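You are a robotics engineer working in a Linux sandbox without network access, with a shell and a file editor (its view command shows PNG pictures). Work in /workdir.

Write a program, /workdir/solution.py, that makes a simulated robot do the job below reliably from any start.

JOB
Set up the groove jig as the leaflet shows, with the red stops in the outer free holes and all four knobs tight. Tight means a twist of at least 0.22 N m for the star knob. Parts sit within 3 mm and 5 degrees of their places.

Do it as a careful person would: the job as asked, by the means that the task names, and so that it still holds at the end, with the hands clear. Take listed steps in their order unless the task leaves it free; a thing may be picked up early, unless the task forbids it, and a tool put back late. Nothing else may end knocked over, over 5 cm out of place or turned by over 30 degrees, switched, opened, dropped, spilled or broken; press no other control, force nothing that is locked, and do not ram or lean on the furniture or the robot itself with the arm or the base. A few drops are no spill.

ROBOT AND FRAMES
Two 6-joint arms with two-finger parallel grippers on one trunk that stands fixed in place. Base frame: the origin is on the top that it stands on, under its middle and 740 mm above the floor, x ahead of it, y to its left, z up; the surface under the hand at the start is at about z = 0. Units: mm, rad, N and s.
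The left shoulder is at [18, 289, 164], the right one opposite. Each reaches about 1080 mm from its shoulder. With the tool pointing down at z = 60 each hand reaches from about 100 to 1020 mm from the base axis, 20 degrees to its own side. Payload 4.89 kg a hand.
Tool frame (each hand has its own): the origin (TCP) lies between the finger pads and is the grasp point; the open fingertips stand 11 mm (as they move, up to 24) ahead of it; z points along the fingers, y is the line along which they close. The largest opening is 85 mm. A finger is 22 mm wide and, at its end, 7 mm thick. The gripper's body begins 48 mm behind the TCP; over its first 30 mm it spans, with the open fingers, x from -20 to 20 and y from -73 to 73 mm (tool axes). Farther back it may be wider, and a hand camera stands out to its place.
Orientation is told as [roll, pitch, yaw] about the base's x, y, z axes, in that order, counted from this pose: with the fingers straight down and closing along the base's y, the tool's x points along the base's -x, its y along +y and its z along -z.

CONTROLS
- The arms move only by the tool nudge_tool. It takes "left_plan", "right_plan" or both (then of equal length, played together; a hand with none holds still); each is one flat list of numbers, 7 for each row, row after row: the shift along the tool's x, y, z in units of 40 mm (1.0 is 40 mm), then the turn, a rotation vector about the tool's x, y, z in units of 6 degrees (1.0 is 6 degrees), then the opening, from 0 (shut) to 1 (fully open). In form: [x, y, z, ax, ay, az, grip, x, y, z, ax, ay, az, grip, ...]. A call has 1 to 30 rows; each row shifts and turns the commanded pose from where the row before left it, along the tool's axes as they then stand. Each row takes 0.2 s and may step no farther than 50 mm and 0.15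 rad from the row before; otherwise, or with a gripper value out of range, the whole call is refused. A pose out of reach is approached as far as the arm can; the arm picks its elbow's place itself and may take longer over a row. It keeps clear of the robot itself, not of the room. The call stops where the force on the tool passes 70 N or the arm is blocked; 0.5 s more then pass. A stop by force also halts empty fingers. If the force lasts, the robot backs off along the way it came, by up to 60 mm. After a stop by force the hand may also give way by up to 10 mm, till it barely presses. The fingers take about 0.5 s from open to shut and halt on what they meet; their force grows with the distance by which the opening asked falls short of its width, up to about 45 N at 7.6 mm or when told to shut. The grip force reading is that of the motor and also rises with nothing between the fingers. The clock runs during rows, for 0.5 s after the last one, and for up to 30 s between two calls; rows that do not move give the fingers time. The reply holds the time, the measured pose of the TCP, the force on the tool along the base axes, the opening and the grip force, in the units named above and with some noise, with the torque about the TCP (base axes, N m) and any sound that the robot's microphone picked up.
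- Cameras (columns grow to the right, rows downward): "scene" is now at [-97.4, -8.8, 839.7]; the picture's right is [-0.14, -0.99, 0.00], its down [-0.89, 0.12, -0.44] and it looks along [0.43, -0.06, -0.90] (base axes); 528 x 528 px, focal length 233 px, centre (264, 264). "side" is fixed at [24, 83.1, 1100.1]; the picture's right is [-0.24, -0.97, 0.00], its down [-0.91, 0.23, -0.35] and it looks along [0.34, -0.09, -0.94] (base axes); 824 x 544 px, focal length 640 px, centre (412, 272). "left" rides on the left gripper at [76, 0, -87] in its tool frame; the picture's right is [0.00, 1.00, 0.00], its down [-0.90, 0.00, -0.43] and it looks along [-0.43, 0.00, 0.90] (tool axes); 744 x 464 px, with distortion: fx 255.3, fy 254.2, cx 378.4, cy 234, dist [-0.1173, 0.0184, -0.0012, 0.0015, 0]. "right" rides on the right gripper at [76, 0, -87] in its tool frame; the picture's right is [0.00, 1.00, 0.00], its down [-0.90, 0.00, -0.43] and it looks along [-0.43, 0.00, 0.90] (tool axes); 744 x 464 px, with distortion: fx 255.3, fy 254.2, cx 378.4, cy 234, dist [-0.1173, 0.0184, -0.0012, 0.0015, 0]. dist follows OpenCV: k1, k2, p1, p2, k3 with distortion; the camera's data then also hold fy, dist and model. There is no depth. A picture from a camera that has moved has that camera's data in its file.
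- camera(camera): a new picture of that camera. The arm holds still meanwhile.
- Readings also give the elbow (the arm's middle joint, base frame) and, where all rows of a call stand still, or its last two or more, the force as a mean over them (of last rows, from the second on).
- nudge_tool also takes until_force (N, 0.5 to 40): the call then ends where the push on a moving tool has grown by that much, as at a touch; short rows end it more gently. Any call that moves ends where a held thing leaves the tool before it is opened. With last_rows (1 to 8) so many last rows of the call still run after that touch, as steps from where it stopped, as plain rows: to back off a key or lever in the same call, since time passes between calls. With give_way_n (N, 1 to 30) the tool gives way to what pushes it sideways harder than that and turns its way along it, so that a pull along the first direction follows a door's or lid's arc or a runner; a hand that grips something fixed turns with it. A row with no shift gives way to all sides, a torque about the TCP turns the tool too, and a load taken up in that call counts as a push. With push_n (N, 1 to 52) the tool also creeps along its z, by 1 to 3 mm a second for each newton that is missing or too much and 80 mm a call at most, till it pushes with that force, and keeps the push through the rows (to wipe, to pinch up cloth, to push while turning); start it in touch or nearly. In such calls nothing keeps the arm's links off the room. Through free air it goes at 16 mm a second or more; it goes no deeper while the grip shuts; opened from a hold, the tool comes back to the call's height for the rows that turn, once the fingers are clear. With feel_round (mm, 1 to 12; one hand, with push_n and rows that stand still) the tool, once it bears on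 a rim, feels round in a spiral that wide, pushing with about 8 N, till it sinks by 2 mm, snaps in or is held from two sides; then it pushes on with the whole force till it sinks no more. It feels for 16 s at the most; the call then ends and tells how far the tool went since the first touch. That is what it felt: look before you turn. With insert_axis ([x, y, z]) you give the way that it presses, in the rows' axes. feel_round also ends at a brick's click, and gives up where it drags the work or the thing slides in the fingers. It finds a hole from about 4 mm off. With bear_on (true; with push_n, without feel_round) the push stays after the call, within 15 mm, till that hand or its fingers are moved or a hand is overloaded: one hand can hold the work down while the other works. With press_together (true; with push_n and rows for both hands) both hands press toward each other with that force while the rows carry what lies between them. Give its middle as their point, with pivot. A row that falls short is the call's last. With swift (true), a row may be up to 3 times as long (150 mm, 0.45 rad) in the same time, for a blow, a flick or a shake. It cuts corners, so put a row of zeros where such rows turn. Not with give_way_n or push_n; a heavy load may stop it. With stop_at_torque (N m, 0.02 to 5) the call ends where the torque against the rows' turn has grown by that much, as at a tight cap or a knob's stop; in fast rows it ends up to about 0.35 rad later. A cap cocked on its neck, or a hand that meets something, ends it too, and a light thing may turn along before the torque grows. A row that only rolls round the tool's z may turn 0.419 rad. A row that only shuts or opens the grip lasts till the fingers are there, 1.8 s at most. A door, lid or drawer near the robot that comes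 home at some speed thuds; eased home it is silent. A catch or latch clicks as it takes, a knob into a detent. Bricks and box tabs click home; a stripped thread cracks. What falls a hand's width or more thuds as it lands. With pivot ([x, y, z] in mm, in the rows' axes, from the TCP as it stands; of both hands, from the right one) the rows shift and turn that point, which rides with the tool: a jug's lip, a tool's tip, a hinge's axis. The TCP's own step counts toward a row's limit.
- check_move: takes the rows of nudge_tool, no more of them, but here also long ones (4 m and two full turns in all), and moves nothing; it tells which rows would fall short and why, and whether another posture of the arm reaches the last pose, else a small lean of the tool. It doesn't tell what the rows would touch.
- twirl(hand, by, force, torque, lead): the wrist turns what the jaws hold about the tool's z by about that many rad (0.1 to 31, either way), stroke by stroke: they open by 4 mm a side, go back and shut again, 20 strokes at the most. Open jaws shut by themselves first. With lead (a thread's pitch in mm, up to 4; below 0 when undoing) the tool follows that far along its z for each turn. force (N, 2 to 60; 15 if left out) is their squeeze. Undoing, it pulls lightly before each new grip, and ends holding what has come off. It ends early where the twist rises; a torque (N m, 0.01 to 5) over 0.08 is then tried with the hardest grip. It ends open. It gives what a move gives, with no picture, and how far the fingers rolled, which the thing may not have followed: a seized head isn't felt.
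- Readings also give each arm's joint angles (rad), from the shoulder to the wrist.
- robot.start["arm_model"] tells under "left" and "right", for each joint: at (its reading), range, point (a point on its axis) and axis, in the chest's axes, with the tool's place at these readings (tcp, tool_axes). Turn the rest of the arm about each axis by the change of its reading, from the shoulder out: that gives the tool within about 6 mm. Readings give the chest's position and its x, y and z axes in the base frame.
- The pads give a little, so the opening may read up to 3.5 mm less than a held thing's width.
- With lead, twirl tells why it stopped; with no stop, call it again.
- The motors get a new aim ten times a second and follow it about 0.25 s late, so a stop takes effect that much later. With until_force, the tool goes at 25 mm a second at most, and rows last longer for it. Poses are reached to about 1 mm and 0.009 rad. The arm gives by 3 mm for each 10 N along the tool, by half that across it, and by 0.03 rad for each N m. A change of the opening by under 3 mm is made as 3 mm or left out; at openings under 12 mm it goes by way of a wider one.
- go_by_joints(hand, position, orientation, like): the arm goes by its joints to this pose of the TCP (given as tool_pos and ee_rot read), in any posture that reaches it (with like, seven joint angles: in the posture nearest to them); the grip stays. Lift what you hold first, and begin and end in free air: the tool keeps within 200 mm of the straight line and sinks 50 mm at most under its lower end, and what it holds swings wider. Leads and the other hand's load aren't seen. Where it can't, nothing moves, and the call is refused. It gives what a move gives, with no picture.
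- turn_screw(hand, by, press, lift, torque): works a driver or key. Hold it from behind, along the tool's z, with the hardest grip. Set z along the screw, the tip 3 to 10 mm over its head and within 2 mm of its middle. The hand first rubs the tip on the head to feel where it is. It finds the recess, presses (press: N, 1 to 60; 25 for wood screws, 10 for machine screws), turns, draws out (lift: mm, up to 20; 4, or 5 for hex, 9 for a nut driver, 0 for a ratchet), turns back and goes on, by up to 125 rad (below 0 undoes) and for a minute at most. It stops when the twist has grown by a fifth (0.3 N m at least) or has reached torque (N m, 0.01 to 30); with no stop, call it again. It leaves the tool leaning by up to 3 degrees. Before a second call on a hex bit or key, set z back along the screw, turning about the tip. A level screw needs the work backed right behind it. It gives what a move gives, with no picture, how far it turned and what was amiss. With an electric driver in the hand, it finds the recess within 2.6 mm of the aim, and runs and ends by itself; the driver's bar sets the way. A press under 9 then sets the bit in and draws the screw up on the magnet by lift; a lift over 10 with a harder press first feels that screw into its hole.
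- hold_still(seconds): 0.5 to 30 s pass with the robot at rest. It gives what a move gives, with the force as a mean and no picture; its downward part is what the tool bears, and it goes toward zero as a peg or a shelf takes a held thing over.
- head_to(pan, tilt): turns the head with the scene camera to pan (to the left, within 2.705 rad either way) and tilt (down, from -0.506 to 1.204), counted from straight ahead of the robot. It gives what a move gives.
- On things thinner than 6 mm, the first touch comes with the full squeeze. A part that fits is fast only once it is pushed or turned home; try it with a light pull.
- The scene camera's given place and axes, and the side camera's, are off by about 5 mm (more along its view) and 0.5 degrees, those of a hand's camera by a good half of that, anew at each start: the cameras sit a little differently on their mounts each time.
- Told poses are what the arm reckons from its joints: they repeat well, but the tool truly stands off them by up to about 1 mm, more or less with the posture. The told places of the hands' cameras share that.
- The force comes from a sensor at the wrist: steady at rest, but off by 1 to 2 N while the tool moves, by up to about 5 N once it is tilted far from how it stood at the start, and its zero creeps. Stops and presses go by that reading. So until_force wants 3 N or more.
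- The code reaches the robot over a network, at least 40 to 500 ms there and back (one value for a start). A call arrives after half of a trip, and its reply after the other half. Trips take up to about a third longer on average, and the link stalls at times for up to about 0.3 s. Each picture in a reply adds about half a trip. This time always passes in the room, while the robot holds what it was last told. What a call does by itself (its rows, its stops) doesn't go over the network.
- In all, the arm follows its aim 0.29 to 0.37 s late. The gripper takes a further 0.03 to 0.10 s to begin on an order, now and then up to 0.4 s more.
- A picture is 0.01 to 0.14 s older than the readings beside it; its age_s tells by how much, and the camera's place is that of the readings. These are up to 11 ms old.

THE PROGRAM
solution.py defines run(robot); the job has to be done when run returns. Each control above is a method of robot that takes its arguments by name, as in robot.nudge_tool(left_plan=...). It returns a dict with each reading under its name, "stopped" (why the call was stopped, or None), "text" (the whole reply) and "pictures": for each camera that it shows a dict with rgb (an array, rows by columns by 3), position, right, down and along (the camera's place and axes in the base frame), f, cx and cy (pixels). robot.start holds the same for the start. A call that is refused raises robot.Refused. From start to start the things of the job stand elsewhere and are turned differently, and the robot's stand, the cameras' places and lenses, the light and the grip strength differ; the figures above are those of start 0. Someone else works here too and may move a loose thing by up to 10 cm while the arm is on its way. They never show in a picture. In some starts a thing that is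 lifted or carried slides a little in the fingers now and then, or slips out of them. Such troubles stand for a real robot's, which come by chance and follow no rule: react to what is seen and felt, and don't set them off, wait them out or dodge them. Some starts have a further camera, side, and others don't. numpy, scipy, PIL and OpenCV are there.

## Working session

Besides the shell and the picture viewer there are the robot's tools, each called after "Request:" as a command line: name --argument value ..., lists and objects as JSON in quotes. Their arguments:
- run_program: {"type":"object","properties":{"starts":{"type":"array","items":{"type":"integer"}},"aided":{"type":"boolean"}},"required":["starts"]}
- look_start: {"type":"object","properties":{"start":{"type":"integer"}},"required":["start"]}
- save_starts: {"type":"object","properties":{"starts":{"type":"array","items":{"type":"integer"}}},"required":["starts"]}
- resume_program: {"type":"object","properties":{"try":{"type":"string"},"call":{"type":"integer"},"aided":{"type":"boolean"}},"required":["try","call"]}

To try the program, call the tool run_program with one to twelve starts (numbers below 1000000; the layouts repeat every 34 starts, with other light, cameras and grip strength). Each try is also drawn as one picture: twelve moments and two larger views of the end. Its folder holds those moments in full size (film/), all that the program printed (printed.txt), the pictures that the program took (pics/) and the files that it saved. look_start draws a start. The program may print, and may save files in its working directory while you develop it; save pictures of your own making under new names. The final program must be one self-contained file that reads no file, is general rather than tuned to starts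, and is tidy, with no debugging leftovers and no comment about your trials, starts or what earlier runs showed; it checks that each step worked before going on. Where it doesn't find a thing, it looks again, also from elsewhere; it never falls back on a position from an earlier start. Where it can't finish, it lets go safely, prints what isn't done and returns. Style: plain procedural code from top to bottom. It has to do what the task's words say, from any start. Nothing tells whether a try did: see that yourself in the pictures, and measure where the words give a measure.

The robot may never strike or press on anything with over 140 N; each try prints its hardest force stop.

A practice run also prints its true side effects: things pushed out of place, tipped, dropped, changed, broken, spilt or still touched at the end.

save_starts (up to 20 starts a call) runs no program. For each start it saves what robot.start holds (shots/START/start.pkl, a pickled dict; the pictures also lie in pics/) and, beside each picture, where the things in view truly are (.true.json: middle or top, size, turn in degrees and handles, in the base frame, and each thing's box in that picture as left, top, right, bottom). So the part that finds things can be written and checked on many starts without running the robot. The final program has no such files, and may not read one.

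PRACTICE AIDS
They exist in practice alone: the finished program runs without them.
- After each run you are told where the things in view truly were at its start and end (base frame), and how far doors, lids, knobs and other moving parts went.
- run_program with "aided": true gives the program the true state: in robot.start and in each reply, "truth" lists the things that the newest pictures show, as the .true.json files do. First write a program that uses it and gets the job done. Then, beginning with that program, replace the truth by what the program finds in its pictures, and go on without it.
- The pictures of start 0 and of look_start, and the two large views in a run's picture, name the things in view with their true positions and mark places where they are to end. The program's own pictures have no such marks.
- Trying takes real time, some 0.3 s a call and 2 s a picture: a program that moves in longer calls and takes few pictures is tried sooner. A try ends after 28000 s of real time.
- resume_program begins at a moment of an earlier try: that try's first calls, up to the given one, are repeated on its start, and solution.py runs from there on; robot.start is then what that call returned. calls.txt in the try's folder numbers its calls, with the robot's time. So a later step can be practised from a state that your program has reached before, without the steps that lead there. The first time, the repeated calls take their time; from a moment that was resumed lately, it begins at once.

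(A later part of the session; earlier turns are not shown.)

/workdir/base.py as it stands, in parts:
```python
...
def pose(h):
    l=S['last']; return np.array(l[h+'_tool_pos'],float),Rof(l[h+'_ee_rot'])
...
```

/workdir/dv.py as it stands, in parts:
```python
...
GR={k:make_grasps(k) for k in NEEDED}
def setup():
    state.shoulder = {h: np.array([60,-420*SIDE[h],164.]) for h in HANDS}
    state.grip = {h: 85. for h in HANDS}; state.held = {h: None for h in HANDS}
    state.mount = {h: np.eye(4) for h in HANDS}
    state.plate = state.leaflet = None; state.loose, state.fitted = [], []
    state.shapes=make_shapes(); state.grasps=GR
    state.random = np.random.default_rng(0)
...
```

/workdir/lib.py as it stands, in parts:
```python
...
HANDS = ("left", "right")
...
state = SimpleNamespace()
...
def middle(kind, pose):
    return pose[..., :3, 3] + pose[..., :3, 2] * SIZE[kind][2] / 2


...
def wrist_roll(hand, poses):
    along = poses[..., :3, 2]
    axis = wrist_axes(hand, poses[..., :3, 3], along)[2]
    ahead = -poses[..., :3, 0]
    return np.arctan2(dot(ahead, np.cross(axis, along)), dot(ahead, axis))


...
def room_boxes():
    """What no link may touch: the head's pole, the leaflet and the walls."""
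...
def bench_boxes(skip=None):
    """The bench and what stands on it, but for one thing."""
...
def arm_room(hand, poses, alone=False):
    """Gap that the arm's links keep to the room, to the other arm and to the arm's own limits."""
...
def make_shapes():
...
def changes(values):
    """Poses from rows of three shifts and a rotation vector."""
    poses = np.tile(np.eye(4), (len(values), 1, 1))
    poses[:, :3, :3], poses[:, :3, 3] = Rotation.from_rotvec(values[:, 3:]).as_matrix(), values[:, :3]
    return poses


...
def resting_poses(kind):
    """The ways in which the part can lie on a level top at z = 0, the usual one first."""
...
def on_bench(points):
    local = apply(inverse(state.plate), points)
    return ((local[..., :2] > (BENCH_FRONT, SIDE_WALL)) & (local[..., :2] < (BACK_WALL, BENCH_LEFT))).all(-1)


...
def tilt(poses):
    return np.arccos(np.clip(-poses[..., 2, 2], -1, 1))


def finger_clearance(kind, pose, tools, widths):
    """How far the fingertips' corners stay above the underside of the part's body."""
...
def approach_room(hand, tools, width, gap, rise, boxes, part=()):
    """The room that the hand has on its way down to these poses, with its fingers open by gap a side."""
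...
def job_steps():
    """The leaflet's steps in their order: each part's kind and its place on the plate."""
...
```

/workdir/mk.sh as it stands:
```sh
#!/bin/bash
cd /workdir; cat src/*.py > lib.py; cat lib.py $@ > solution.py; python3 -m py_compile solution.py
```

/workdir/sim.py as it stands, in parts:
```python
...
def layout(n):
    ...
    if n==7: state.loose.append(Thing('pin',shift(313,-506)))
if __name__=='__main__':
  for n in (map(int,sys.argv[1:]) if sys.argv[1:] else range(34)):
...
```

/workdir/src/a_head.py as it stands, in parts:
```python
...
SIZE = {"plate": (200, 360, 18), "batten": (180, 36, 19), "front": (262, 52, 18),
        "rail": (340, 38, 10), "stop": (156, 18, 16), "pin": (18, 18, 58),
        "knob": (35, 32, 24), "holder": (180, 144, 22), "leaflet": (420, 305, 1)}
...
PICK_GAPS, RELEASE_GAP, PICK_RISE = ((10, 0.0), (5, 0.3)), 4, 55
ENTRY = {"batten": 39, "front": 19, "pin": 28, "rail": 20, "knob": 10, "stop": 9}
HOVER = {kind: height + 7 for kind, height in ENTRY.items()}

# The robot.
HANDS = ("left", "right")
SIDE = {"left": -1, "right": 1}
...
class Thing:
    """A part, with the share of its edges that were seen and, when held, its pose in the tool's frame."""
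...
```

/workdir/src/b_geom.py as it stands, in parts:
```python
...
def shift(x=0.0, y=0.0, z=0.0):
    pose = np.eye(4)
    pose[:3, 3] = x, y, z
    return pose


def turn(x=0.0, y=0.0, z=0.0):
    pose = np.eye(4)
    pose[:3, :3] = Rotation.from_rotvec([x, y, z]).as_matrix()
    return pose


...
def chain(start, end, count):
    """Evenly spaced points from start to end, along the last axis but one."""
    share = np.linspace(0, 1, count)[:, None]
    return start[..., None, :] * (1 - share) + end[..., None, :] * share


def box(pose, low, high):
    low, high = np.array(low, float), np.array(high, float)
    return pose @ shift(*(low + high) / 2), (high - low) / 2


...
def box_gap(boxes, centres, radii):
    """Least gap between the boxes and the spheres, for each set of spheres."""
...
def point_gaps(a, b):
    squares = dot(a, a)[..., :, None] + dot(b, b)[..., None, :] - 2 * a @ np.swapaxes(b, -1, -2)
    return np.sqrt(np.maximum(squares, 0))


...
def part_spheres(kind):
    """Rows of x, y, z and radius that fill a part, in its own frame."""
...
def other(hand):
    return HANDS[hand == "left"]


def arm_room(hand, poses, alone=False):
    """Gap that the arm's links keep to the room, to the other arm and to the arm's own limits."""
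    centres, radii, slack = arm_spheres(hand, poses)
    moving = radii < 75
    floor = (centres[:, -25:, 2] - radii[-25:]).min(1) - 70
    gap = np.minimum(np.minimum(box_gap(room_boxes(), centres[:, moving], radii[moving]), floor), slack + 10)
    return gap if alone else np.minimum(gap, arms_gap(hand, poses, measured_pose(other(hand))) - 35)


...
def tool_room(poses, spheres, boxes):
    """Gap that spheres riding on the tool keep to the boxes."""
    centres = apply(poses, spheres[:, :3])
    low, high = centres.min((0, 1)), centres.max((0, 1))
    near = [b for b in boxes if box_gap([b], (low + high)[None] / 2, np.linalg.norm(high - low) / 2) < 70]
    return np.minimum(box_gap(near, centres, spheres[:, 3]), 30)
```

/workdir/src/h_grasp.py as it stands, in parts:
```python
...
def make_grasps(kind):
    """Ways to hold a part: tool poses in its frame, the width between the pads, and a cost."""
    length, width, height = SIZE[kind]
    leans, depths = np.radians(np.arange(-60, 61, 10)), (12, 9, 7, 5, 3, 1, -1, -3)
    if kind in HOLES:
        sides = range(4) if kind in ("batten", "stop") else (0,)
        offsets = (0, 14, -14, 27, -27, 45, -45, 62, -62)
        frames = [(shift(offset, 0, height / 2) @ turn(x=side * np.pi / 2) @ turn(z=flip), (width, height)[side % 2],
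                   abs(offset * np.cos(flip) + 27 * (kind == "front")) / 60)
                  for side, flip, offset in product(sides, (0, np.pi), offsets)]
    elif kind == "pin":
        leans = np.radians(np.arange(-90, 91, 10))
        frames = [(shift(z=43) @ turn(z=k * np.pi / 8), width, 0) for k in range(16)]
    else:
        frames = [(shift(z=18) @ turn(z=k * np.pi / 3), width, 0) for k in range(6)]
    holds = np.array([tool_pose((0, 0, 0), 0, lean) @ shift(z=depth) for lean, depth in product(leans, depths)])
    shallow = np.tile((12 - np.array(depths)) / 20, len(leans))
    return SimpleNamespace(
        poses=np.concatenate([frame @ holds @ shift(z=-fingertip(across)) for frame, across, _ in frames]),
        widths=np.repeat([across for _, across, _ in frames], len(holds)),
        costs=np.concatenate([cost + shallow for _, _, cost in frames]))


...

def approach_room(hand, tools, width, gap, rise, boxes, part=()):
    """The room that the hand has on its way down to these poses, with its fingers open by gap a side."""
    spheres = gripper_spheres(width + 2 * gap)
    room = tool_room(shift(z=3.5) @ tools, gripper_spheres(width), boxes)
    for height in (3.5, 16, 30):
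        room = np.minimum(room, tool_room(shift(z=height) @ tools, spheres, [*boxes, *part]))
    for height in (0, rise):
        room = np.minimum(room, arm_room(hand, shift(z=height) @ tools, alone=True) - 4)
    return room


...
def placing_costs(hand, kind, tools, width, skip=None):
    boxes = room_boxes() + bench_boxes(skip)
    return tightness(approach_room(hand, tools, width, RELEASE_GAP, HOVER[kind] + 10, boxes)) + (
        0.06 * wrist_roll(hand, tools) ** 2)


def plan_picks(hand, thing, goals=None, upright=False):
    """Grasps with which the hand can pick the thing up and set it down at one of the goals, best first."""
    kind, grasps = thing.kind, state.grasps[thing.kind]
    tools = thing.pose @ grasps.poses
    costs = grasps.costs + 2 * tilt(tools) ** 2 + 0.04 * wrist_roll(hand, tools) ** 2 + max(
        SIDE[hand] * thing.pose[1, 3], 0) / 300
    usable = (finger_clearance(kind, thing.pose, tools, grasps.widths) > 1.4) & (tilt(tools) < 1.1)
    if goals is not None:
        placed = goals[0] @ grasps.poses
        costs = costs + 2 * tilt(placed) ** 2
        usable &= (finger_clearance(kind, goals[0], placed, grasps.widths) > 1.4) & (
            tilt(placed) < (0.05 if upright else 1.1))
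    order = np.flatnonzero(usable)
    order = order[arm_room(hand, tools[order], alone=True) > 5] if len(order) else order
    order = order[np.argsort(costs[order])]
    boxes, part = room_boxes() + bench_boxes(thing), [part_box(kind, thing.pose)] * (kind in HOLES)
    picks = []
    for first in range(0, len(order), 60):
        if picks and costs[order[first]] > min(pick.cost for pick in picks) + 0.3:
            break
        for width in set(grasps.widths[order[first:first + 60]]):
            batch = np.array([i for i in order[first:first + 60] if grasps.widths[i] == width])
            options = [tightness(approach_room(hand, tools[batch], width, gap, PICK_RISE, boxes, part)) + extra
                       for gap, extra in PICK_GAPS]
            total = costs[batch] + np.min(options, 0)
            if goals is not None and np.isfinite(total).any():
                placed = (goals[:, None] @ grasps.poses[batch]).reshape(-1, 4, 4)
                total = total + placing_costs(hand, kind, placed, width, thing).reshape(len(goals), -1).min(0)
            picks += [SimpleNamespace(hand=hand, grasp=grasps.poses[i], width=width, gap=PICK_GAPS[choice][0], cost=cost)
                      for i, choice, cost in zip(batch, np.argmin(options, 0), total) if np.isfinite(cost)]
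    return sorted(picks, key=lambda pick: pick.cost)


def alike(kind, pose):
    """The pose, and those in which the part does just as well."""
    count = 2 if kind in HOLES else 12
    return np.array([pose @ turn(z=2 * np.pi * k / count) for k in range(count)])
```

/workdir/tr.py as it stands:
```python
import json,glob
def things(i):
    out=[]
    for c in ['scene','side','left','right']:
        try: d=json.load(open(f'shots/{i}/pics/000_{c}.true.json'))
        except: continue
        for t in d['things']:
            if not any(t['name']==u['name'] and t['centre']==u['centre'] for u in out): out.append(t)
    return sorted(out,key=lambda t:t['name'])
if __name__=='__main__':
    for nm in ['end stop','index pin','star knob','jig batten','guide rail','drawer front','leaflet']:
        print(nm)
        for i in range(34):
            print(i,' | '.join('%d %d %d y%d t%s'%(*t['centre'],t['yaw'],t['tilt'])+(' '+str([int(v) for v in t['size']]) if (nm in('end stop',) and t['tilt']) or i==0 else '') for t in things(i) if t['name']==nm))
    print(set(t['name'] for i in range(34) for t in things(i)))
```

View /workdir/runs/017_start59/film.png

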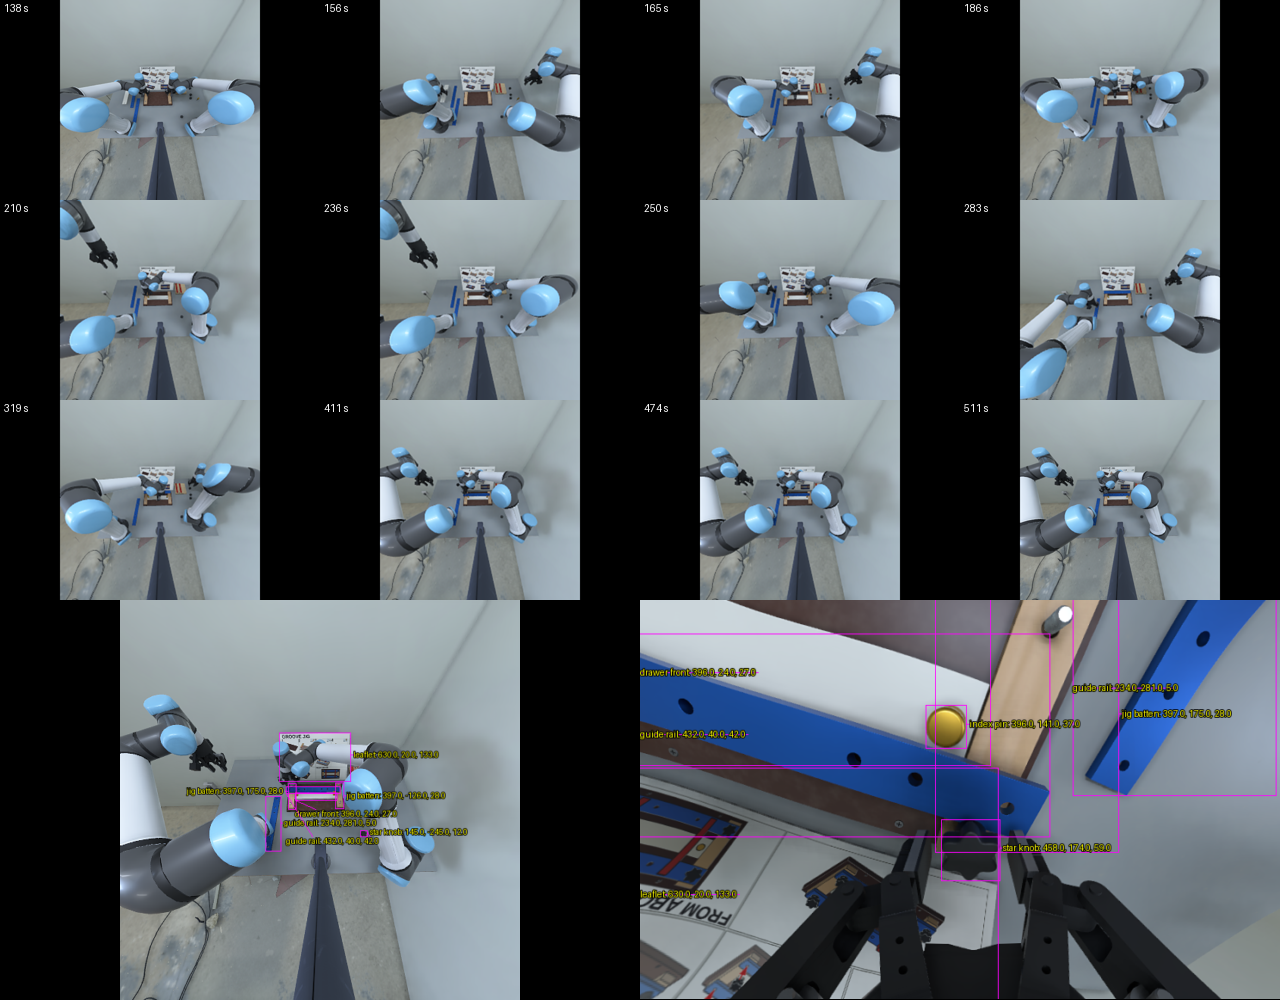

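```bash
cd /workdir && cat runs/016_start59/printed.txt | cut -c1-200; sed -n '125,204p' runs/016_start59/calls.txt | awk '{printf "%s:%s:%s ", $1,$2,substr($4,1,3)}'; echo; sed -n '125,204p' runs/017_start59/calls.txt | awk '{printf "%s:%s:%s ", $1,$2,substr($4,1,3)}'
```

```text
# 89 front t=139
pick front left 1.0 [-0.5  0.8 -0.8] 0.011 tilt 0.0
  grasp None 51.9 [ 0.3 -0.1  0.3] [0.1, 0.0, 0.3]
  held 0.94 0.94 [ 0.64  0.53 -0.44] [-0.001 -0.002  0.001]
  plate 1.0 34 [0.38 0.   0.06] -0.1
  lower None [0.3 0.5 0.4] [-0.1   0.2  -0.5  -0.02 -0.01 -0.01]
  seat stopped in row 6 (le [0.3 0.9 0.2] [-1.2  -0.7   1.7   0.38  0.06  0.1 ]
  plate 0.67 46 [0.41 0.18 0.02] -0.1
  seated 1.0 88 [-0.36  0.14  0.29] [-0.    -0.001  0.   ]
# 109 pin t=172
  OFF right 3.738457172589795 0.009677777742584208 time_s: 178.6
left_tool_pos: [396.1, 51.1, 95.9]
left_ee_rot: [0.003, -0.002, -1.573]
left_wrist_force: [0.2, -0.9, -0.2]
left_wrist_torque: [0.1, 0.03, -0.02]
left_opening: 62.5
left_grip_force: 0.0

pick pin right 0.85 [ 0.5  0.2 -0. ] 0.001 tilt 0.0
  grasp None 17.2 [ 0.7 -1.1  1.1] [-0.2, 0.4, 0.3]
  OFF left 2.670205984563723 0.0 time_s: 193.5
left_tool_pos: [358.9, 327.6, 520.4]
left_ee_rot: [0.0, -0.002, 0.0]
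left_wrist_force: [-0.7, -0.9, -0.4]
left_wrist_torque: [0.13, -0.1, 0.0]
left_opening: 62.5
left_grip_force: 0.0
lef
  held 0.8 0.8 [ 0.39  0.06 -0.2 ] [0.    0.008 0.   ]
  plate 1.0 48 [-0.07  0.    0.03] -0.2
  lower None [ 0.  -0.5 -0. ] [ 0.2   0.1   0.2  -0.03  0.01 -0.01]
  seat stopped in row 6 (ri [ 0.5 -0.2  0.5] [0.7  0.1  0.1  0.01 0.06 0.  ]
  plate 1.0 50 [-0.14  0.    0.02] -0.2
  seated 0.81 35 [0.06 0.53 0.09] [-0. -0. -0.]
# 131 pin t=210
pick pin right 0.89 [ 0.3  0.1 -0. ] 0.003 tilt 0.0
  grasp None 17.2 [-0.3  0.5  0. ] [-0.5, 0.1, 0.5]
  held 0.79 0.79 [ 0.1  -0.46 -0.4 ] [0.002 0.01  0.   ]
  plate 0.98 64 [-0.01 -0.25  0.02] 0.0
  lower None [ 0.3 -0.6  0.1] [ 0.3  -0.2  -0.1   0.06  0.03  0.01]
  seat stopped in row 6 (ri [ 0.8 -0.3  0.6] [-0.3   0.2   0.2  -0.04 -0.08  0.  ]
  plate 0.99 69 [ 0.05 -0.02  0.03] 0.1
  seated 0.8 35 [-0.42  0.09  0.09] [-0. -0. -0.]
# 149 rail t=242
pick rail left 1.0 [ 0.1 -0.2 -1.2] 0.001 tilt 0.0
  grasp None 38.1 [ 0.4  0.3 -0.1] [-0.6, -0.7, 2.6]
  held 1.0 1.0 [ 0.67 -0.26 -0.9 ] [ 0.    -0.002 -0.001]
  plate 0.99 54 [-0.03 -0.   -0.1 ] 0.1
  lower None [-0.5 -0.1 -0.3] [ 0.4   0.   -0.1   0.    0.07  0.01]
  seat stopped in row 6 (le [-0.4 -0.2  1. ] [ 0.1  -0.3  -2.1  -0.09  0.06 -0.01]
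  plate 0.92 58 [ 0.22  0.   -0.08] 0.1
  seated 0.95 138 [ 0.48 -0.43  0.51] [ 0.    -0.001  0.002]
# 169 rail t=277
pick rail left 0.98 [-0.4 -0.6 -1.6] 0.008 tilt 0.17
  grasp None 38.1 [ 0.7  0.1 -0.9] [-1.2, -0.2, 1.1]
  OFF left 2.892945896838803 0.011479410457148634 time_s: 300.1
left_tool_pos: [333.7, 19.4, 92.9]
left_ee_rot: [-0.005, 0.182, -1.583]
left_wrist_force: [0.1, -0.3, -2.6]
left_wrist_torque: [-0.02, 0.03, 0.01]
left_opening: 38.1
left_grip_force: 43.
  held 1.0 1.0 [2.12 0.04 0.18] [-0.002 -0.015  0.007]
  plate 1.0 20 [-0.14 -0.    0.01] 0.1
  lower None [-0.  -0.4 -0.3] [-0.1  -2.4   0.7  -0.06  0.04  0.02]
  seat stopped in row 6 (le [-0.  -0.7  0.6] [-0.8  -1.4  -3.6  -0.03 -0.1  -0.08]
  plate 1.0 31 [-0.1  -0.    0.01] 0.2
  seated 0.99 133 [-0.53 -0.13  0.16] [-0.     0.001  0.005]
# 188 knob t=312
pick knob right 0.88 [-0.2  0.3 -0. ] 0.008 tilt 0.0
  grasp None 31.9 [-0.1  0.7  0.4] [-0.1, 0.1, 0.4]
  OFF left 2.5337718918639824 0.010041500867253517 time_s: 333.1
left_tool_pos: [382.5, 470.4, 299.9]
left_ee_rot: [-0.006, 0.007, -0.004]
left_wrist_force: [0.1, -0.2, 0.4]
left_wrist_torque: [0.0, 0.04, -0.02]
left_opening: 48.4
left_grip_force: 0.0
  held 0.67 0.67 [-0.28 -0.21  0.71] [ 0.    -0.001  0.001]
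  plate 1.0 20 [-0.03  0.   -0.  ] -0.1
# 203 at knob t=341
125:199.8:nud 126:202.1:nud 127:204.0:nud 128:206.3:nud 129:207.7:nud 130:209.6:nud 131:209.9:cam 132:212.4:nud 133:212.7:che 134:217.2:nud 135:217.5:cam 136:219.7:nud 137:223.0:nud 138:224.5:nud 139:226.6:nud 140:226.8:che 141:230.3:nud 142:230.6:cam 143:232.0:nud 144:234.3:nud 145:236.2:nud 146:238.2:nud 147:239.7:nud 148:241.6:nud 149:241.8:cam 150:243.8:nud 151:244.1:che 152:247.6:nud 153:247.8:cam 154:250.1:nud 155:253.3:nud 156:255.0:nud 157:257.1:nud 158:257.4:che 159:260.7:nud 160:261.0:che 161:266.3:nud 162:266.6:cam 163:268.0:nud 164:270.3:nud 165:271.8:nud 166:274.0:nud 167:275.4:nud 168:277.3:nud 169:277.6:cam 170:279.6:nud 171:279.9:che 172:284.0:nud 173:284.2:cam 174:286.4:nud 175:289.7:nud 176:291.8:nud 177:293.9:nud 178:294.2:che 179:300.1:nud 180:301.2:nud 181:301.4:cam 182:302.9:nud 183:305.2:nud 184:306.6:nud 185:308.6:nud 186:310.1:nud 187:312.0:nud 188:312.2:cam 189:315.1:nud 190:315.4:che 191:319.7:nud 192:320.0:cam 193:322.1:nud 194:325.4:nud 195:327.1:nud 196:329.1:nud 197:329.4:che 198:333.1:nud 199:334.2:nud 200:334.5:che 201:338.9:nud 202:339.2:cam 203:340.7:nud 
125:199.6:nud 126:201.9:nud 127:203.8:nud 128:205.9:nud 129:207.8:nud 130:209.7:nud 131:209.9:cam 132:212.5:nud 133:212.8:che 134:217.2:nud 135:217.5:cam 136:219.8:nud 137:223.0:nud 138:224.5:nud 139:226.6:nud 140:226.9:che 141:230.4:nud 142:230.6:cam 143:232.1:nud 144:234.3:nud 145:236.2:nud 146:238.0:nud 147:239.5:nud 148:241.3:nud 149:241.6:cam 150:243.6:nud 151:243.9:che 152:247.4:nud 153:247.6:cam 154:249.8:nud 155:253.1:nud 156:254.8:nud 157:256.9:nud 158:257.2:che 159:260.4:nud 160:260.7:che 161:266.0:nud 162:266.3:cam 163:267.7:nud 164:270.0:nud 165:271.6:nud 166:273.4:nud 167:274.8:nud 168:276.7:nud 169:277.0:cam 170:279.0:nud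 171:279.3:che 172:283.4:nud 173:283.6:cam 174:285.8:nud 175:289.1:nud 176:290.8:nud 177:292.9:nud 178:293.2:che 179:299.1:nud 180:300.2:nud 181:300.4:cam 182:301.9:nud 183:304.2:nud 184:305.6:nud 185:307.7:nud 186:309.4:nud 187:311.3:nud 188:311.5:cam 189:314.4:nud 190:314.7:che 191:319.0:nud 192:319.3:cam 193:321.4:nud 194:324.7:nud 195:326.8:nud 196:328.9:nud 197:329.1:che 198:332.8:nud 199:333.9:nud 200:334.2:che 201:338.5:nud 202:338.7:cam 203:340.2:nud 204:342.5:nud 
```

View /workdir/runs/016_start59/film.png

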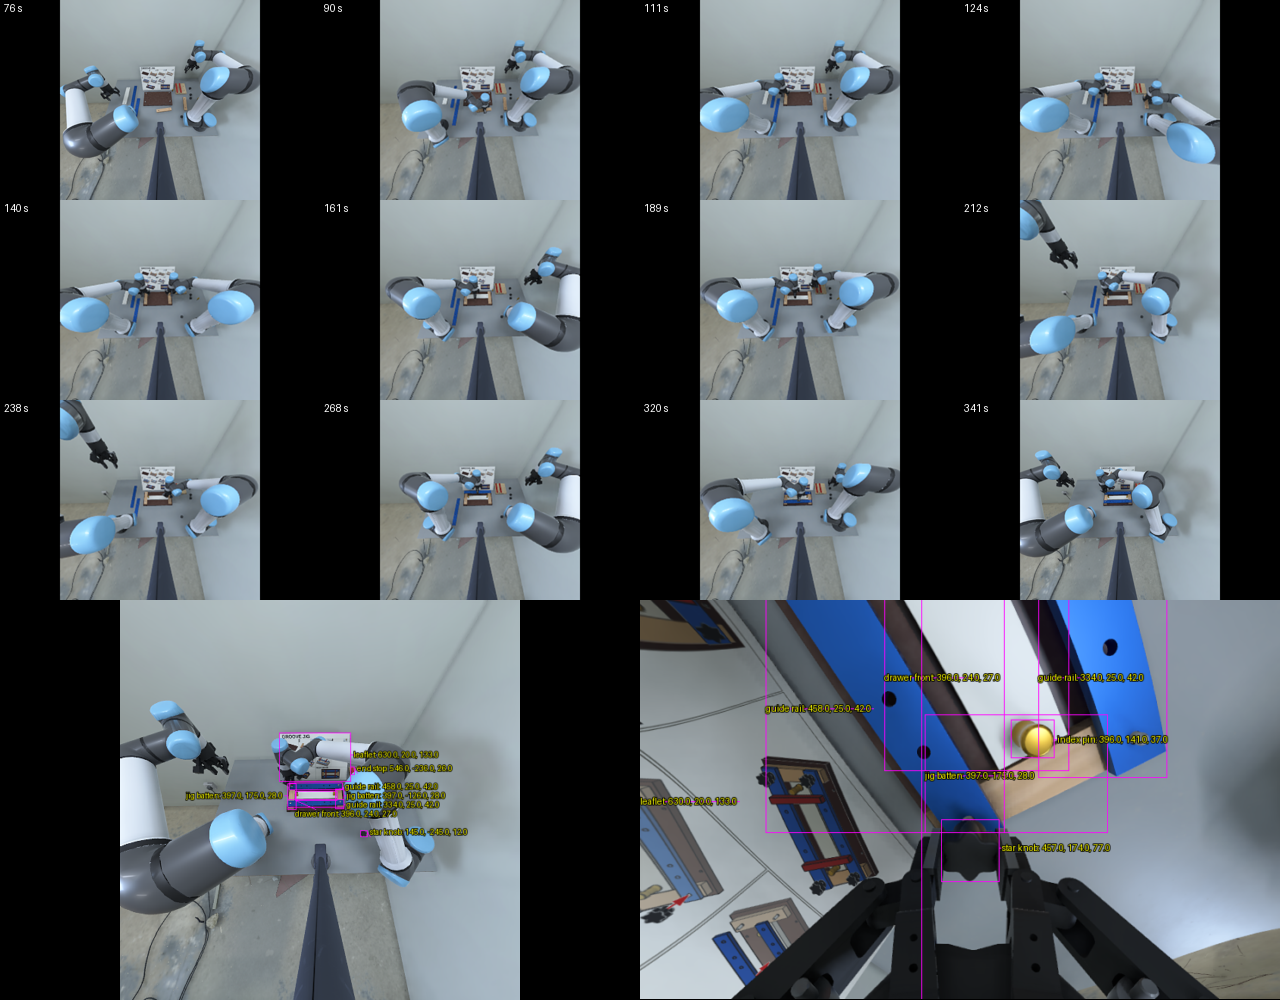

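```bash
cd /workdir
cat > d1.py <<'EOF'
from sim import *
np.set_printoptions(suppress=True,precision=2)
for n in (2,15,28,26):
    layout(n)
    for t in state.loose:
        if (t.kind=='pin' and t.pose[2,2]<.5) or (n==26 and t.kind=='knob' and t.pose[1,3]<-550):
            print(n,t.kind,middle(t.kind,t.pose),t.pose[:3,2],'plate',state.plate[:2,3])
            g=state.grasps[t.kind]; T=t.pose@g.poses
            ok=(finger_clearance(t.kind,t.pose,T,g.widths)>1.4)&(tilt(T)<1.1)
            print(' usable',ok.sum())
            for h in HANDS:
                idx=np.flatnonzero(ok)
                ar=arm_room(h,T[idx],alone=True); tr_=approach_room(h,T[idx],g.widths[0],5,55,room_boxes()+bench_boxes(t))
                print(' ',h,(ar>5).sum(),(tr_>1.2).sum(),ar.max(),tr_.max())
    print([(t.kind,middle(t.kind,t.pose).round()) for t in state.loose if t.kind in('pin','stop')])
EOF
python3 d1.py; python3 -c "
import tr
for n in (2,15,28):
  print([t for t in tr.things(n) if t['name']=='index pin'])"; ls shots | head -50 | tr '\n' ' '; nproc
```

```text
2 pin [ 187. -344.    9.] [-0.98 -0.21  0.  ] plate [346.  74.]
 usable 54
  left 0 0 -0.5550793031741037 -4.555079303174104
  right 0 0 -43.6820118631788 -47.6820118631788
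[('stop', array([467., 147.,   9.])), ('stop', array([ 463., -179.,   30.])), ('pin', array([ 187., -344.,    9.])), ('pin', array([ 352., -375.,   29.]))]
15 pin [436. -28.  27.] [ 1.   -0.05  0.  ] plate [346.  74.]
 usable 54
  left 42 31 12.644672043343633 8.644672043343633
  right 42 31 12.644672043343633 8.644672043343263
[('stop', array([ 496., -186.,   30.])), ('stop', array([ 496., -236.,   30.])), ('pin', array([436., -28.,  27.])), ('pin', array([ 237., -315.,   29.]))]
28 pin [ 439. -198.   27.] [-0.69  0.72  0.  ] plate [346. -26.]
 usable 54
  left 25 16 12.644672043343633 8.02805177071599
  right 42 34 12.644672043343633 8.644672043343263
[('stop', array([ 496., -286.,   30.])), ('stop', array([ 496., -336.,   30.])), ('pin', array([ 439., -198.,   27.])), ('pin', array([  68., -317.,   29.]))]
26 knob [ 337. -576.   12.] [0. 0. 1.] plate [396. -76.]
 usable 624
  left 16 16 12.644672043343263 8.644672043343263
  right 206 198 12.644672043343974 8.644672043343633
26 knob [ 125. -577.   12.] [0. 0. 1.] plate [396. -76.]
 usable 624
  left 0 0 -2.4121759855549953 -10.761712875062784
  right 0 0 3.3006286313213877 -0.6993713686786123
26 knob [ 517. -626.   12.] [0. 0. 1.] plate [396. -76.]
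 usable 624
  left 0 0 -61.429916711853366 -65.42991671185337
  right 112 104 12.644672043343974 8.644672043343974
[('stop', array([ 546., -336.,   30.])), ('stop', array([ 546., -386.,   30.])), ('pin', array([ 389., -451.,   29.])), ('pin', array([ 407., -518.,   29.]))]
[{'name': 'index pin', 'centre': [187.0, -344.0, 9.0], 'size': [18.0, 18.0, 58.0], 'yaw': 102.0, 'tilt': 90, 'foot_top_z': [-1.0, 19.0], 'box': [372, 298, 381, 317]}, {'name': 'index pin', 'centre': [352.0, -375.0, 29.0], 'size': [18.0, 18.0, 58.0], 'yaw': 150.0, 'tilt': 0, 'foot_top_z': [0.0, 58.0], 'box': [378, 253, 388, 264]}]
[{'name': 'index pin', 'centre': [436.0, -28.0, 27.0], 'size': [18.0, 18.0, 58.0], 'yaw': -93.0, 'tilt': 90, 'foot_top_z': [17.0, 37.0], 'box': [274, 249, 278, 262]}, {'name': 'index pin', 'centre': [237.0, -315.0, 29.0], 'size': [18.0, 18.0, 58.0], 'yaw': 160.0, 'tilt': 0, 'foot_top_z': [0.0, 58.0], 'box': [350, 298, 359, 306]}]
[{'name': 'index pin', 'centre': [439.0, -198.0, 27.0], 'size': [18.0, 18.0, 58.0], 'yaw': 44.0, 'tilt': 90, 'foot_top_z': [14.0, 40.0], 'box': [288, 205, 300, 216]}]
0 1 10 11 12 13 14 15 16 17 18 19 2 20 21 22 23 24 25 26 27 28 29 3 30 31 32 33 4 5 6 7 8 9 2
```

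```bash
cd /workdir && python3 - <<'EOF'
import re
def sub(f,a,b,n=1):
    s=open(f).read(); assert s.count(a)>=1,(f,a); open(f,'w').write(s.replace(a,b) if n==0 else s.replace(a,b,n))
sub('src/a_head.py','''HOVER = {kind: height + 7 for kind, height in ENTRY.items()}
''','''HOVER = {kind: height + 7 for kind, height in ENTRY.items()}
THREAD_PITCH, KNOB_TORQUE = 1.25, 0.38
''')
sub('src/b_geom.py','''    gap = np.minimum(np.minimum(box_gap(room_boxes(), centres[:, moving], radii[moving]), floor), slack + 10)
    return gap''','''    base = point_gaps(centres, chain(state.shoulder[other(hand)] * [1, 1, 0], state.shoulder[other(hand)], 4))
    gap = np.min([box_gap(room_boxes(), centres[:, moving], radii[moving]), floor, slack + 10,
                  (base - radii[:, None]).min((1, 2)) - 100], 0)
    return gap''')
sub('src/h_grasp.py','''        leans = np.radians(np.arange(-90, 91, 10))''','''        leans = np.radians(np.arange(-150, 151, 10))''')
sub('src/h_grasp.py','''        frames = [(shift(z=18) @ turn(z=k * np.pi / 3), width, 0) for k in range(6)]''',
'''        leans = np.radians(np.arange(-180, 180, 10))
        frames = [(shift(z=18) @ turn(z=k * np.pi / 12), length if k % 4 else width, 0.8 * (k % 4 > 0))
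                  for k in range(24)]''')
sub('src/h_grasp.py','''def plan_picks(hand, thing, goals=None, upright=False):''','''def plan_picks(hand, thing, goals=None, extra=0.0):''')
sub('src/h_grasp.py','''        SIDE[hand] * thing.pose[1, 3], 0) / 300
    usable = (finger_clearance(kind, thing.pose, tools, grasps.widths) > 1.4) & (tilt(tools) < 1.1)
''','''        SIDE[hand] * thing.pose[1, 3], 0) / 300 + extra
    for failed_hand, failed in state.failed:
        if failed_hand == hand:
            costs = costs + 0.7 * np.exp(-((tools - failed)[:, :3] ** 2 @ (3, 3, 3, 1 / 900)).sum(1))
    usable = np.isfinite(costs) & (finger_clearance(kind, thing.pose, tools, grasps.widths) > 1.4) & (tilt(tools) < 1.1)
''')
sub('src/h_grasp.py','''(
            tilt(placed) < (0.05 if upright else 1.1))''','''(tilt(placed) < 1.1)''')
sub('src/h_grasp.py','''+ extra
                       for gap, extra in PICK_GAPS]''','''+ cost
                       for gap, cost in PICK_GAPS]''')
sub('src/h_grasp.py','''            picks += [SimpleNamespace(hand=hand, grasp=grasps.poses[i], width=width, gap=PICK_GAPS[choice][0], cost=cost)
''','''            picks += [SimpleNamespace(hand=hand, thing=thing, grasp=grasps.poses[i], width=width,
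                                      gap=PICK_GAPS[choice][0], cost=cost)
''')
s=open('src/h_grasp.py').read()
s+='''

def best_pick(thing, goals=None, extra=0.0):
    picks = [pick for hand in HANDS for pick in plan_picks(hand, thing, goals, extra)[:1]]
    return min(picks, key=lambda pick: pick.cost, default=None)


def fitting_costs(kind):
    """What rules a grasp out for fitting the part: a knob is held from straight above, by its flats."""
    grasps = state.grasps[kind]
    return np.where((kind == "knob") & ((tilt(grasps.poses) > 0.05) | (grasps.widths > SIZE[kind][1])), np.inf, 0)


def jig_zone():
    """The space that the jig takes up as it grows."""
    return box(state.plate, (-100, -180, 0), (100, 180, 120))


def free_rests(thing):
    """Poses in which the part could lie on the bench with room all round it, the handiest first."""
    kind, count = thing.kind, 1500
    rests = np.array(resting_poses(kind)[kind == "pin":])
    choice = state.random.integers(len(rests), size=count)
    values = state.random.uniform((170, -600, 0, 0, 0, -np.pi), (650, 600, 0, 0, 0, np.pi), (count, 6))
    poses = changes(values) @ rests[choice]
    centres = middle(kind, poses)
    room = tool_room(poses, part_spheres(kind) + (0, 0, 0, 15), room_boxes() + bench_boxes(thing)[1:] + [jig_zone()])
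    reach = np.min([np.linalg.norm((centres - state.shoulder[hand])[:, :2], axis=1) for hand in HANDS], 0)
    costs = np.linalg.norm(centres - middle(kind, thing.pose), axis=1) + 8 * (30 - room) + 150 * choice
    usable = (room > 0) & (reach > 280) & on_bench(centres - (60, 0, 0)) & on_bench(centres + (0, 60, 0))
    return poses[usable][np.argsort(costs[usable])]


def plan_relay(thing, goals=None):
    """A pick and a free place on the bench to set the part down, from which it can be taken to a goal."""
    hands = [hand for hand in HANDS if plan_picks(hand, thing)]
    for rest in free_rests(thing)[:40 * bool(hands)]:
        picks = [pick for hand in hands for pick in plan_picks(hand, thing, alike(thing.kind, rest))[:1]]
        if not picks:
            continue
        pose, thing.pose = thing.pose, rest
        onward = goals is None or best_pick(thing, goals, fitting_costs(thing.kind))
        thing.pose = pose
        if onward:
            return min(picks, key=lambda pick: pick.cost), rest
    return None
'''
open('src/h_grasp.py','w').write(s)
sub('dv.py',"state.shapes=make_shapes(); state.grasps=GR","state.shapes=make_shapes(); state.grasps=GR; state.failed=[]")
s=open('sim.py').read()
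s=s[:s.index("if __name__")]+'''def desc(p):
    a=np.degrees(tilt(p.thing.pose@p.grasp)); return '%s%s%.1f%s'%(p.thing.kind[0],p.hand[0].upper(),p.cost,'/%d'%round(a) if a>3 else '')
if __name__=='__main__':
  for n in (map(int,sys.argv[1:]) if sys.argv[1:] else range(34)):
    layout(n); out=[]; t0=time.time()
    for t in state.loose:
        if box_gap([jig_zone()],middle(t.kind,t.pose)[None],0)<0:
            r=plan_relay(t); out.append('clear:'+(desc(r[0]) if r else 'NO')); t.pose=r[1]
    for k,P in job_steps():
        goals=alike(k,state.plate@P); ts=[t for t in state.loose if t.kind==k]
        for a in range(2):
            best=[p for t in ts if (p:=best_pick(t,goals,fitting_costs(k)))]
            if best or not ts: break
            t=ts[0]; t1=time.time(); r=plan_relay(t,goals)
            if not r: out.append('%s:NO%s'%(k,middle(k,t.pose).round())); state.loose.remove(t); break
            out.append('relay(%s>%d,%d;%ds)'%(desc(r[0]),*r[1][:2,3],time.time()-t1)); t.pose=r[1]
        if best:
            p=min(best,key=lambda p:p.cost); state.loose.remove(p.thing)
            if '/' in desc(p) or p.cost>.7: out.append(desc(p))
        state.fitted.append(Thing(k,state.plate@P))
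    print(n,' '.join(out),round(time.time()-t0),flush=True)
'''
open('sim.py','w').write(s)
EOF
./mk.sh; (timeout 550 python3 sim.py 2 15 28 26 13 > o1.txt 2>&1 & timeout 550 python3 sim.py 21 31 32 4 22 > o2.txt 2>&1; wait); cat o1.txt o2.txt
```

```text
2 bR0.5/10 relay(pL2.3/20>257,-178;0s) pL3.8/40 kL1.1 kL1.3 relay(kL2.1/20>404,-392;5s) kL1.3 relay(kL2.0/20>346,-381;1s) sR0.8 stop:NO[467. 147.   9.] 18
Traceback (most recent call last):
  File "/workdir/sim.py", line 24, in <module>
    r=plan_relay(t); out.append('clear:'+(desc(r[0]) if r else 'NO')); t.pose=r[1]
                                                                              ~^^^
TypeError: 'NoneType' object is not subscriptable
21 bR1.3 pR0.3/10 pR0.3/10 relay(kR0.1/10>465,-443;6s) relay(kL2.3/30>302,-279;1s) relay(kR0.1/10>604,-425;1s) sR0.8 sR0.8 15
31 bR0.7 pR0.7/20 kL1.3 relay(kR1.1/30>353,-380;1s) relay(kR1.1/20>487,-373;9s) kR0.8 relay(kL1.1/10>229,-193;1s) sR0.8 sR0.8 18
32 bR0.7/10 fL0.5/10 relay(kR1.6/30>353,-380;1s) relay(kR0.1/10>599,-566;0s) kR0.7 sR0.8 sR0.8 8
4 fL0.5/10 relay(kR0.1/10>460,-595;0s) sR0.8 stop:NO[ 520. -235.    8.] 7
22 bR0.5/10 relay(kR0.5/20>370,-460;0s) relay(kR0.5/20>416,-461;5s) sR0.8 stop:NO[ 427. -184.    9.] 16
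```

```bash
cd /workdir && cat > d1.py <<'EOF'
from sim import *
np.set_printoptions(suppress=True,precision=2)
layout(15)
for t in state.loose:
    if box_gap([jig_zone()],middle(t.kind,t.pose)[None],0)<0:
        print(t.kind,t.pose,[len(plan_picks(h,t)) for h in HANDS])
        R=free_rests(t); print(len(R),R[:5,:3,3])
        for r in R[:3]: print([len(plan_picks(h,t,alike(t.kind,r))) for h in HANDS])
EOF
python3 d1.py
```

```text
pin [[  0.     0.05   1.   407.04]
 [ -0.     1.    -0.05 -26.48]
 [ -1.     0.     0.    27.  ]
 [  0.     0.     0.     1.  ]] [51, 51]
398 [[557.44 -71.82   9.  ]
 [573.35 -15.54   9.  ]
 [565.28 -88.43   9.  ]
 [575.02 -91.07   9.  ]
 [593.03  12.85   9.  ]]
[0, 0]
[0, 0]
[0, 0]
```

```bash
cd /workdir && python3 - <<'EOF'
def sub(f,a,b):
    s=open(f).read(); assert s.count(a)==1,(f,a); open(f,'w').write(s.replace(a,b))
sub('src/h_grasp.py','''    room = tool_room(poses, part_spheres(kind) + (0, 0, 0, 15), room_boxes() + bench_boxes(thing)[1:] + [jig_zone()])
''','''    taken = room_boxes() + bench_boxes(thing)[1:] + [jig_zone(), box(state.leaflet, (-110, -230, 0), (300, 230, 100))]
    room = tool_room(poses, part_spheres(kind) + (0, 0, 0, 15), taken)
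''')
sub('src/h_grasp.py','''        placed = goals[0] @ grasps.poses
        costs = costs + 2 * tilt(placed) ** 2
        usable &= (finger_clearance(kind, goals[0], placed, grasps.widths) > 1.4) & (tilt(placed) < 1.1)
''','''        leaning = np.array([lean_costs(kind, goal, grasps.poses, grasps.widths) for goal in goals])
        costs = costs + leaning.min(0)
''')
sub('src/h_grasp.py','''    usable = np.isfinite(costs) & (finger_clearance(kind, thing.pose, tools, grasps.widths) > 1.4) & (tilt(tools) < 1.1)
''','')
sub('src/h_grasp.py','''    costs = grasps.costs + 2 * tilt(tools) ** 2 + 0.04 * wrist_roll(hand, tools) ** 2 + max(
        SIDE[hand] * thing.pose[1, 3], 0) / 300 + extra
''','''    costs = (grasps.costs + extra + lean_costs(kind, thing.pose, grasps.poses, grasps.widths)
             + 0.04 * wrist_roll(hand, tools) ** 2 + max(SIDE[hand] * thing.pose[1, 3], 0) / 300)
''')
sub('src/h_grasp.py','''    order = np.flatnonzero(usable)
''','''    order = np.flatnonzero(np.isfinite(costs))
''')
sub('src/h_grasp.py','''                total = total + placing_costs(hand, kind, placed, width, thing).reshape(len(goals), -1).min(0)
''','''                placing = placing_costs(hand, kind, placed, width, thing).reshape(len(goals), -1)
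                total = total + (placing + leaning[:, batch]).min(0) - leaning[:, batch].min(0)
''')
sub('src/h_grasp.py','''def approach_room(''','''def lean_costs(kind, pose, grasps, widths):
    """What it costs to have the part at that pose in these grasps: the tool should point well down."""
    tools = pose @ grasps
    usable = (finger_clearance(kind, pose, tools, widths) > 1.4) & (tilt(tools) < 1.1)
    return np.where(usable, 2 * tilt(tools) ** 2, np.inf)


def approach_room(''')
EOF
./mk.sh; (timeout 550 python3 sim.py 15 28 26 > o1.txt 2>&1 & timeout 550 python3 sim.py 2 13 7 8 14 > o2.txt 2>&1; wait); cat o1.txt o2.txt
```

```text
15 clear:pL0.4 pR0.3/10 pL3.6/30 rL0.8 rL0.7/10 kL1.8 relay(kL1.7/10>336,-350;1s) relay(kR0.9/20>369,-412;4s) kL2.0 sR0.8 sR0.8 11
28 clear:pR0.3 bR0.5/10 pL1.7/20 relay(pR0.6>299,-272;0s) pR3.4/40 rL0.7/10 rL1.5 kR1.1 relay(kR0.5/20>324,-312;1s) relay(kR0.5/10>316,-547;0s) sR0.8 sR0.8 10
26 bR0.9/10 fL1.0/10 relay(kR1.5/20>284,-594;0s) relay(kR0.1/10>541,-579;0s) sR0.8 sR0.8 8
2 bR0.5/10 relay(pL2.3/20>257,-178;0s) pL3.8/40 kL1.1 kL1.3 relay(kL2.1/20>404,-392;5s) kL1.3 relay(kL2.0/20>346,-381;1s) sR0.8 stop:NO[467. 147.   9.] 17
13 bR0.5/10 kR1.9 relay(kL3.6/40>284,-594;0s) sR0.8 sR0.8 6
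7 fL0.7/10 relay(kR0.9/20>289,-245;1s) relay(kR0.5/20>452,-442;9s) sR0.8 sR0.8 17
8 bL1.1 pR0.3/10 rL1.0 relay(kR0.2/10>284,-594;0s) relay(kR0.5/20>314,-544;0s) sR0.8 sR0.8 8
14 bR1.1/20 relay(kR0.6/20>370,-460;5s) relay(kR0.2/10>416,-461;15s) sR0.8 sR0.9 28
```

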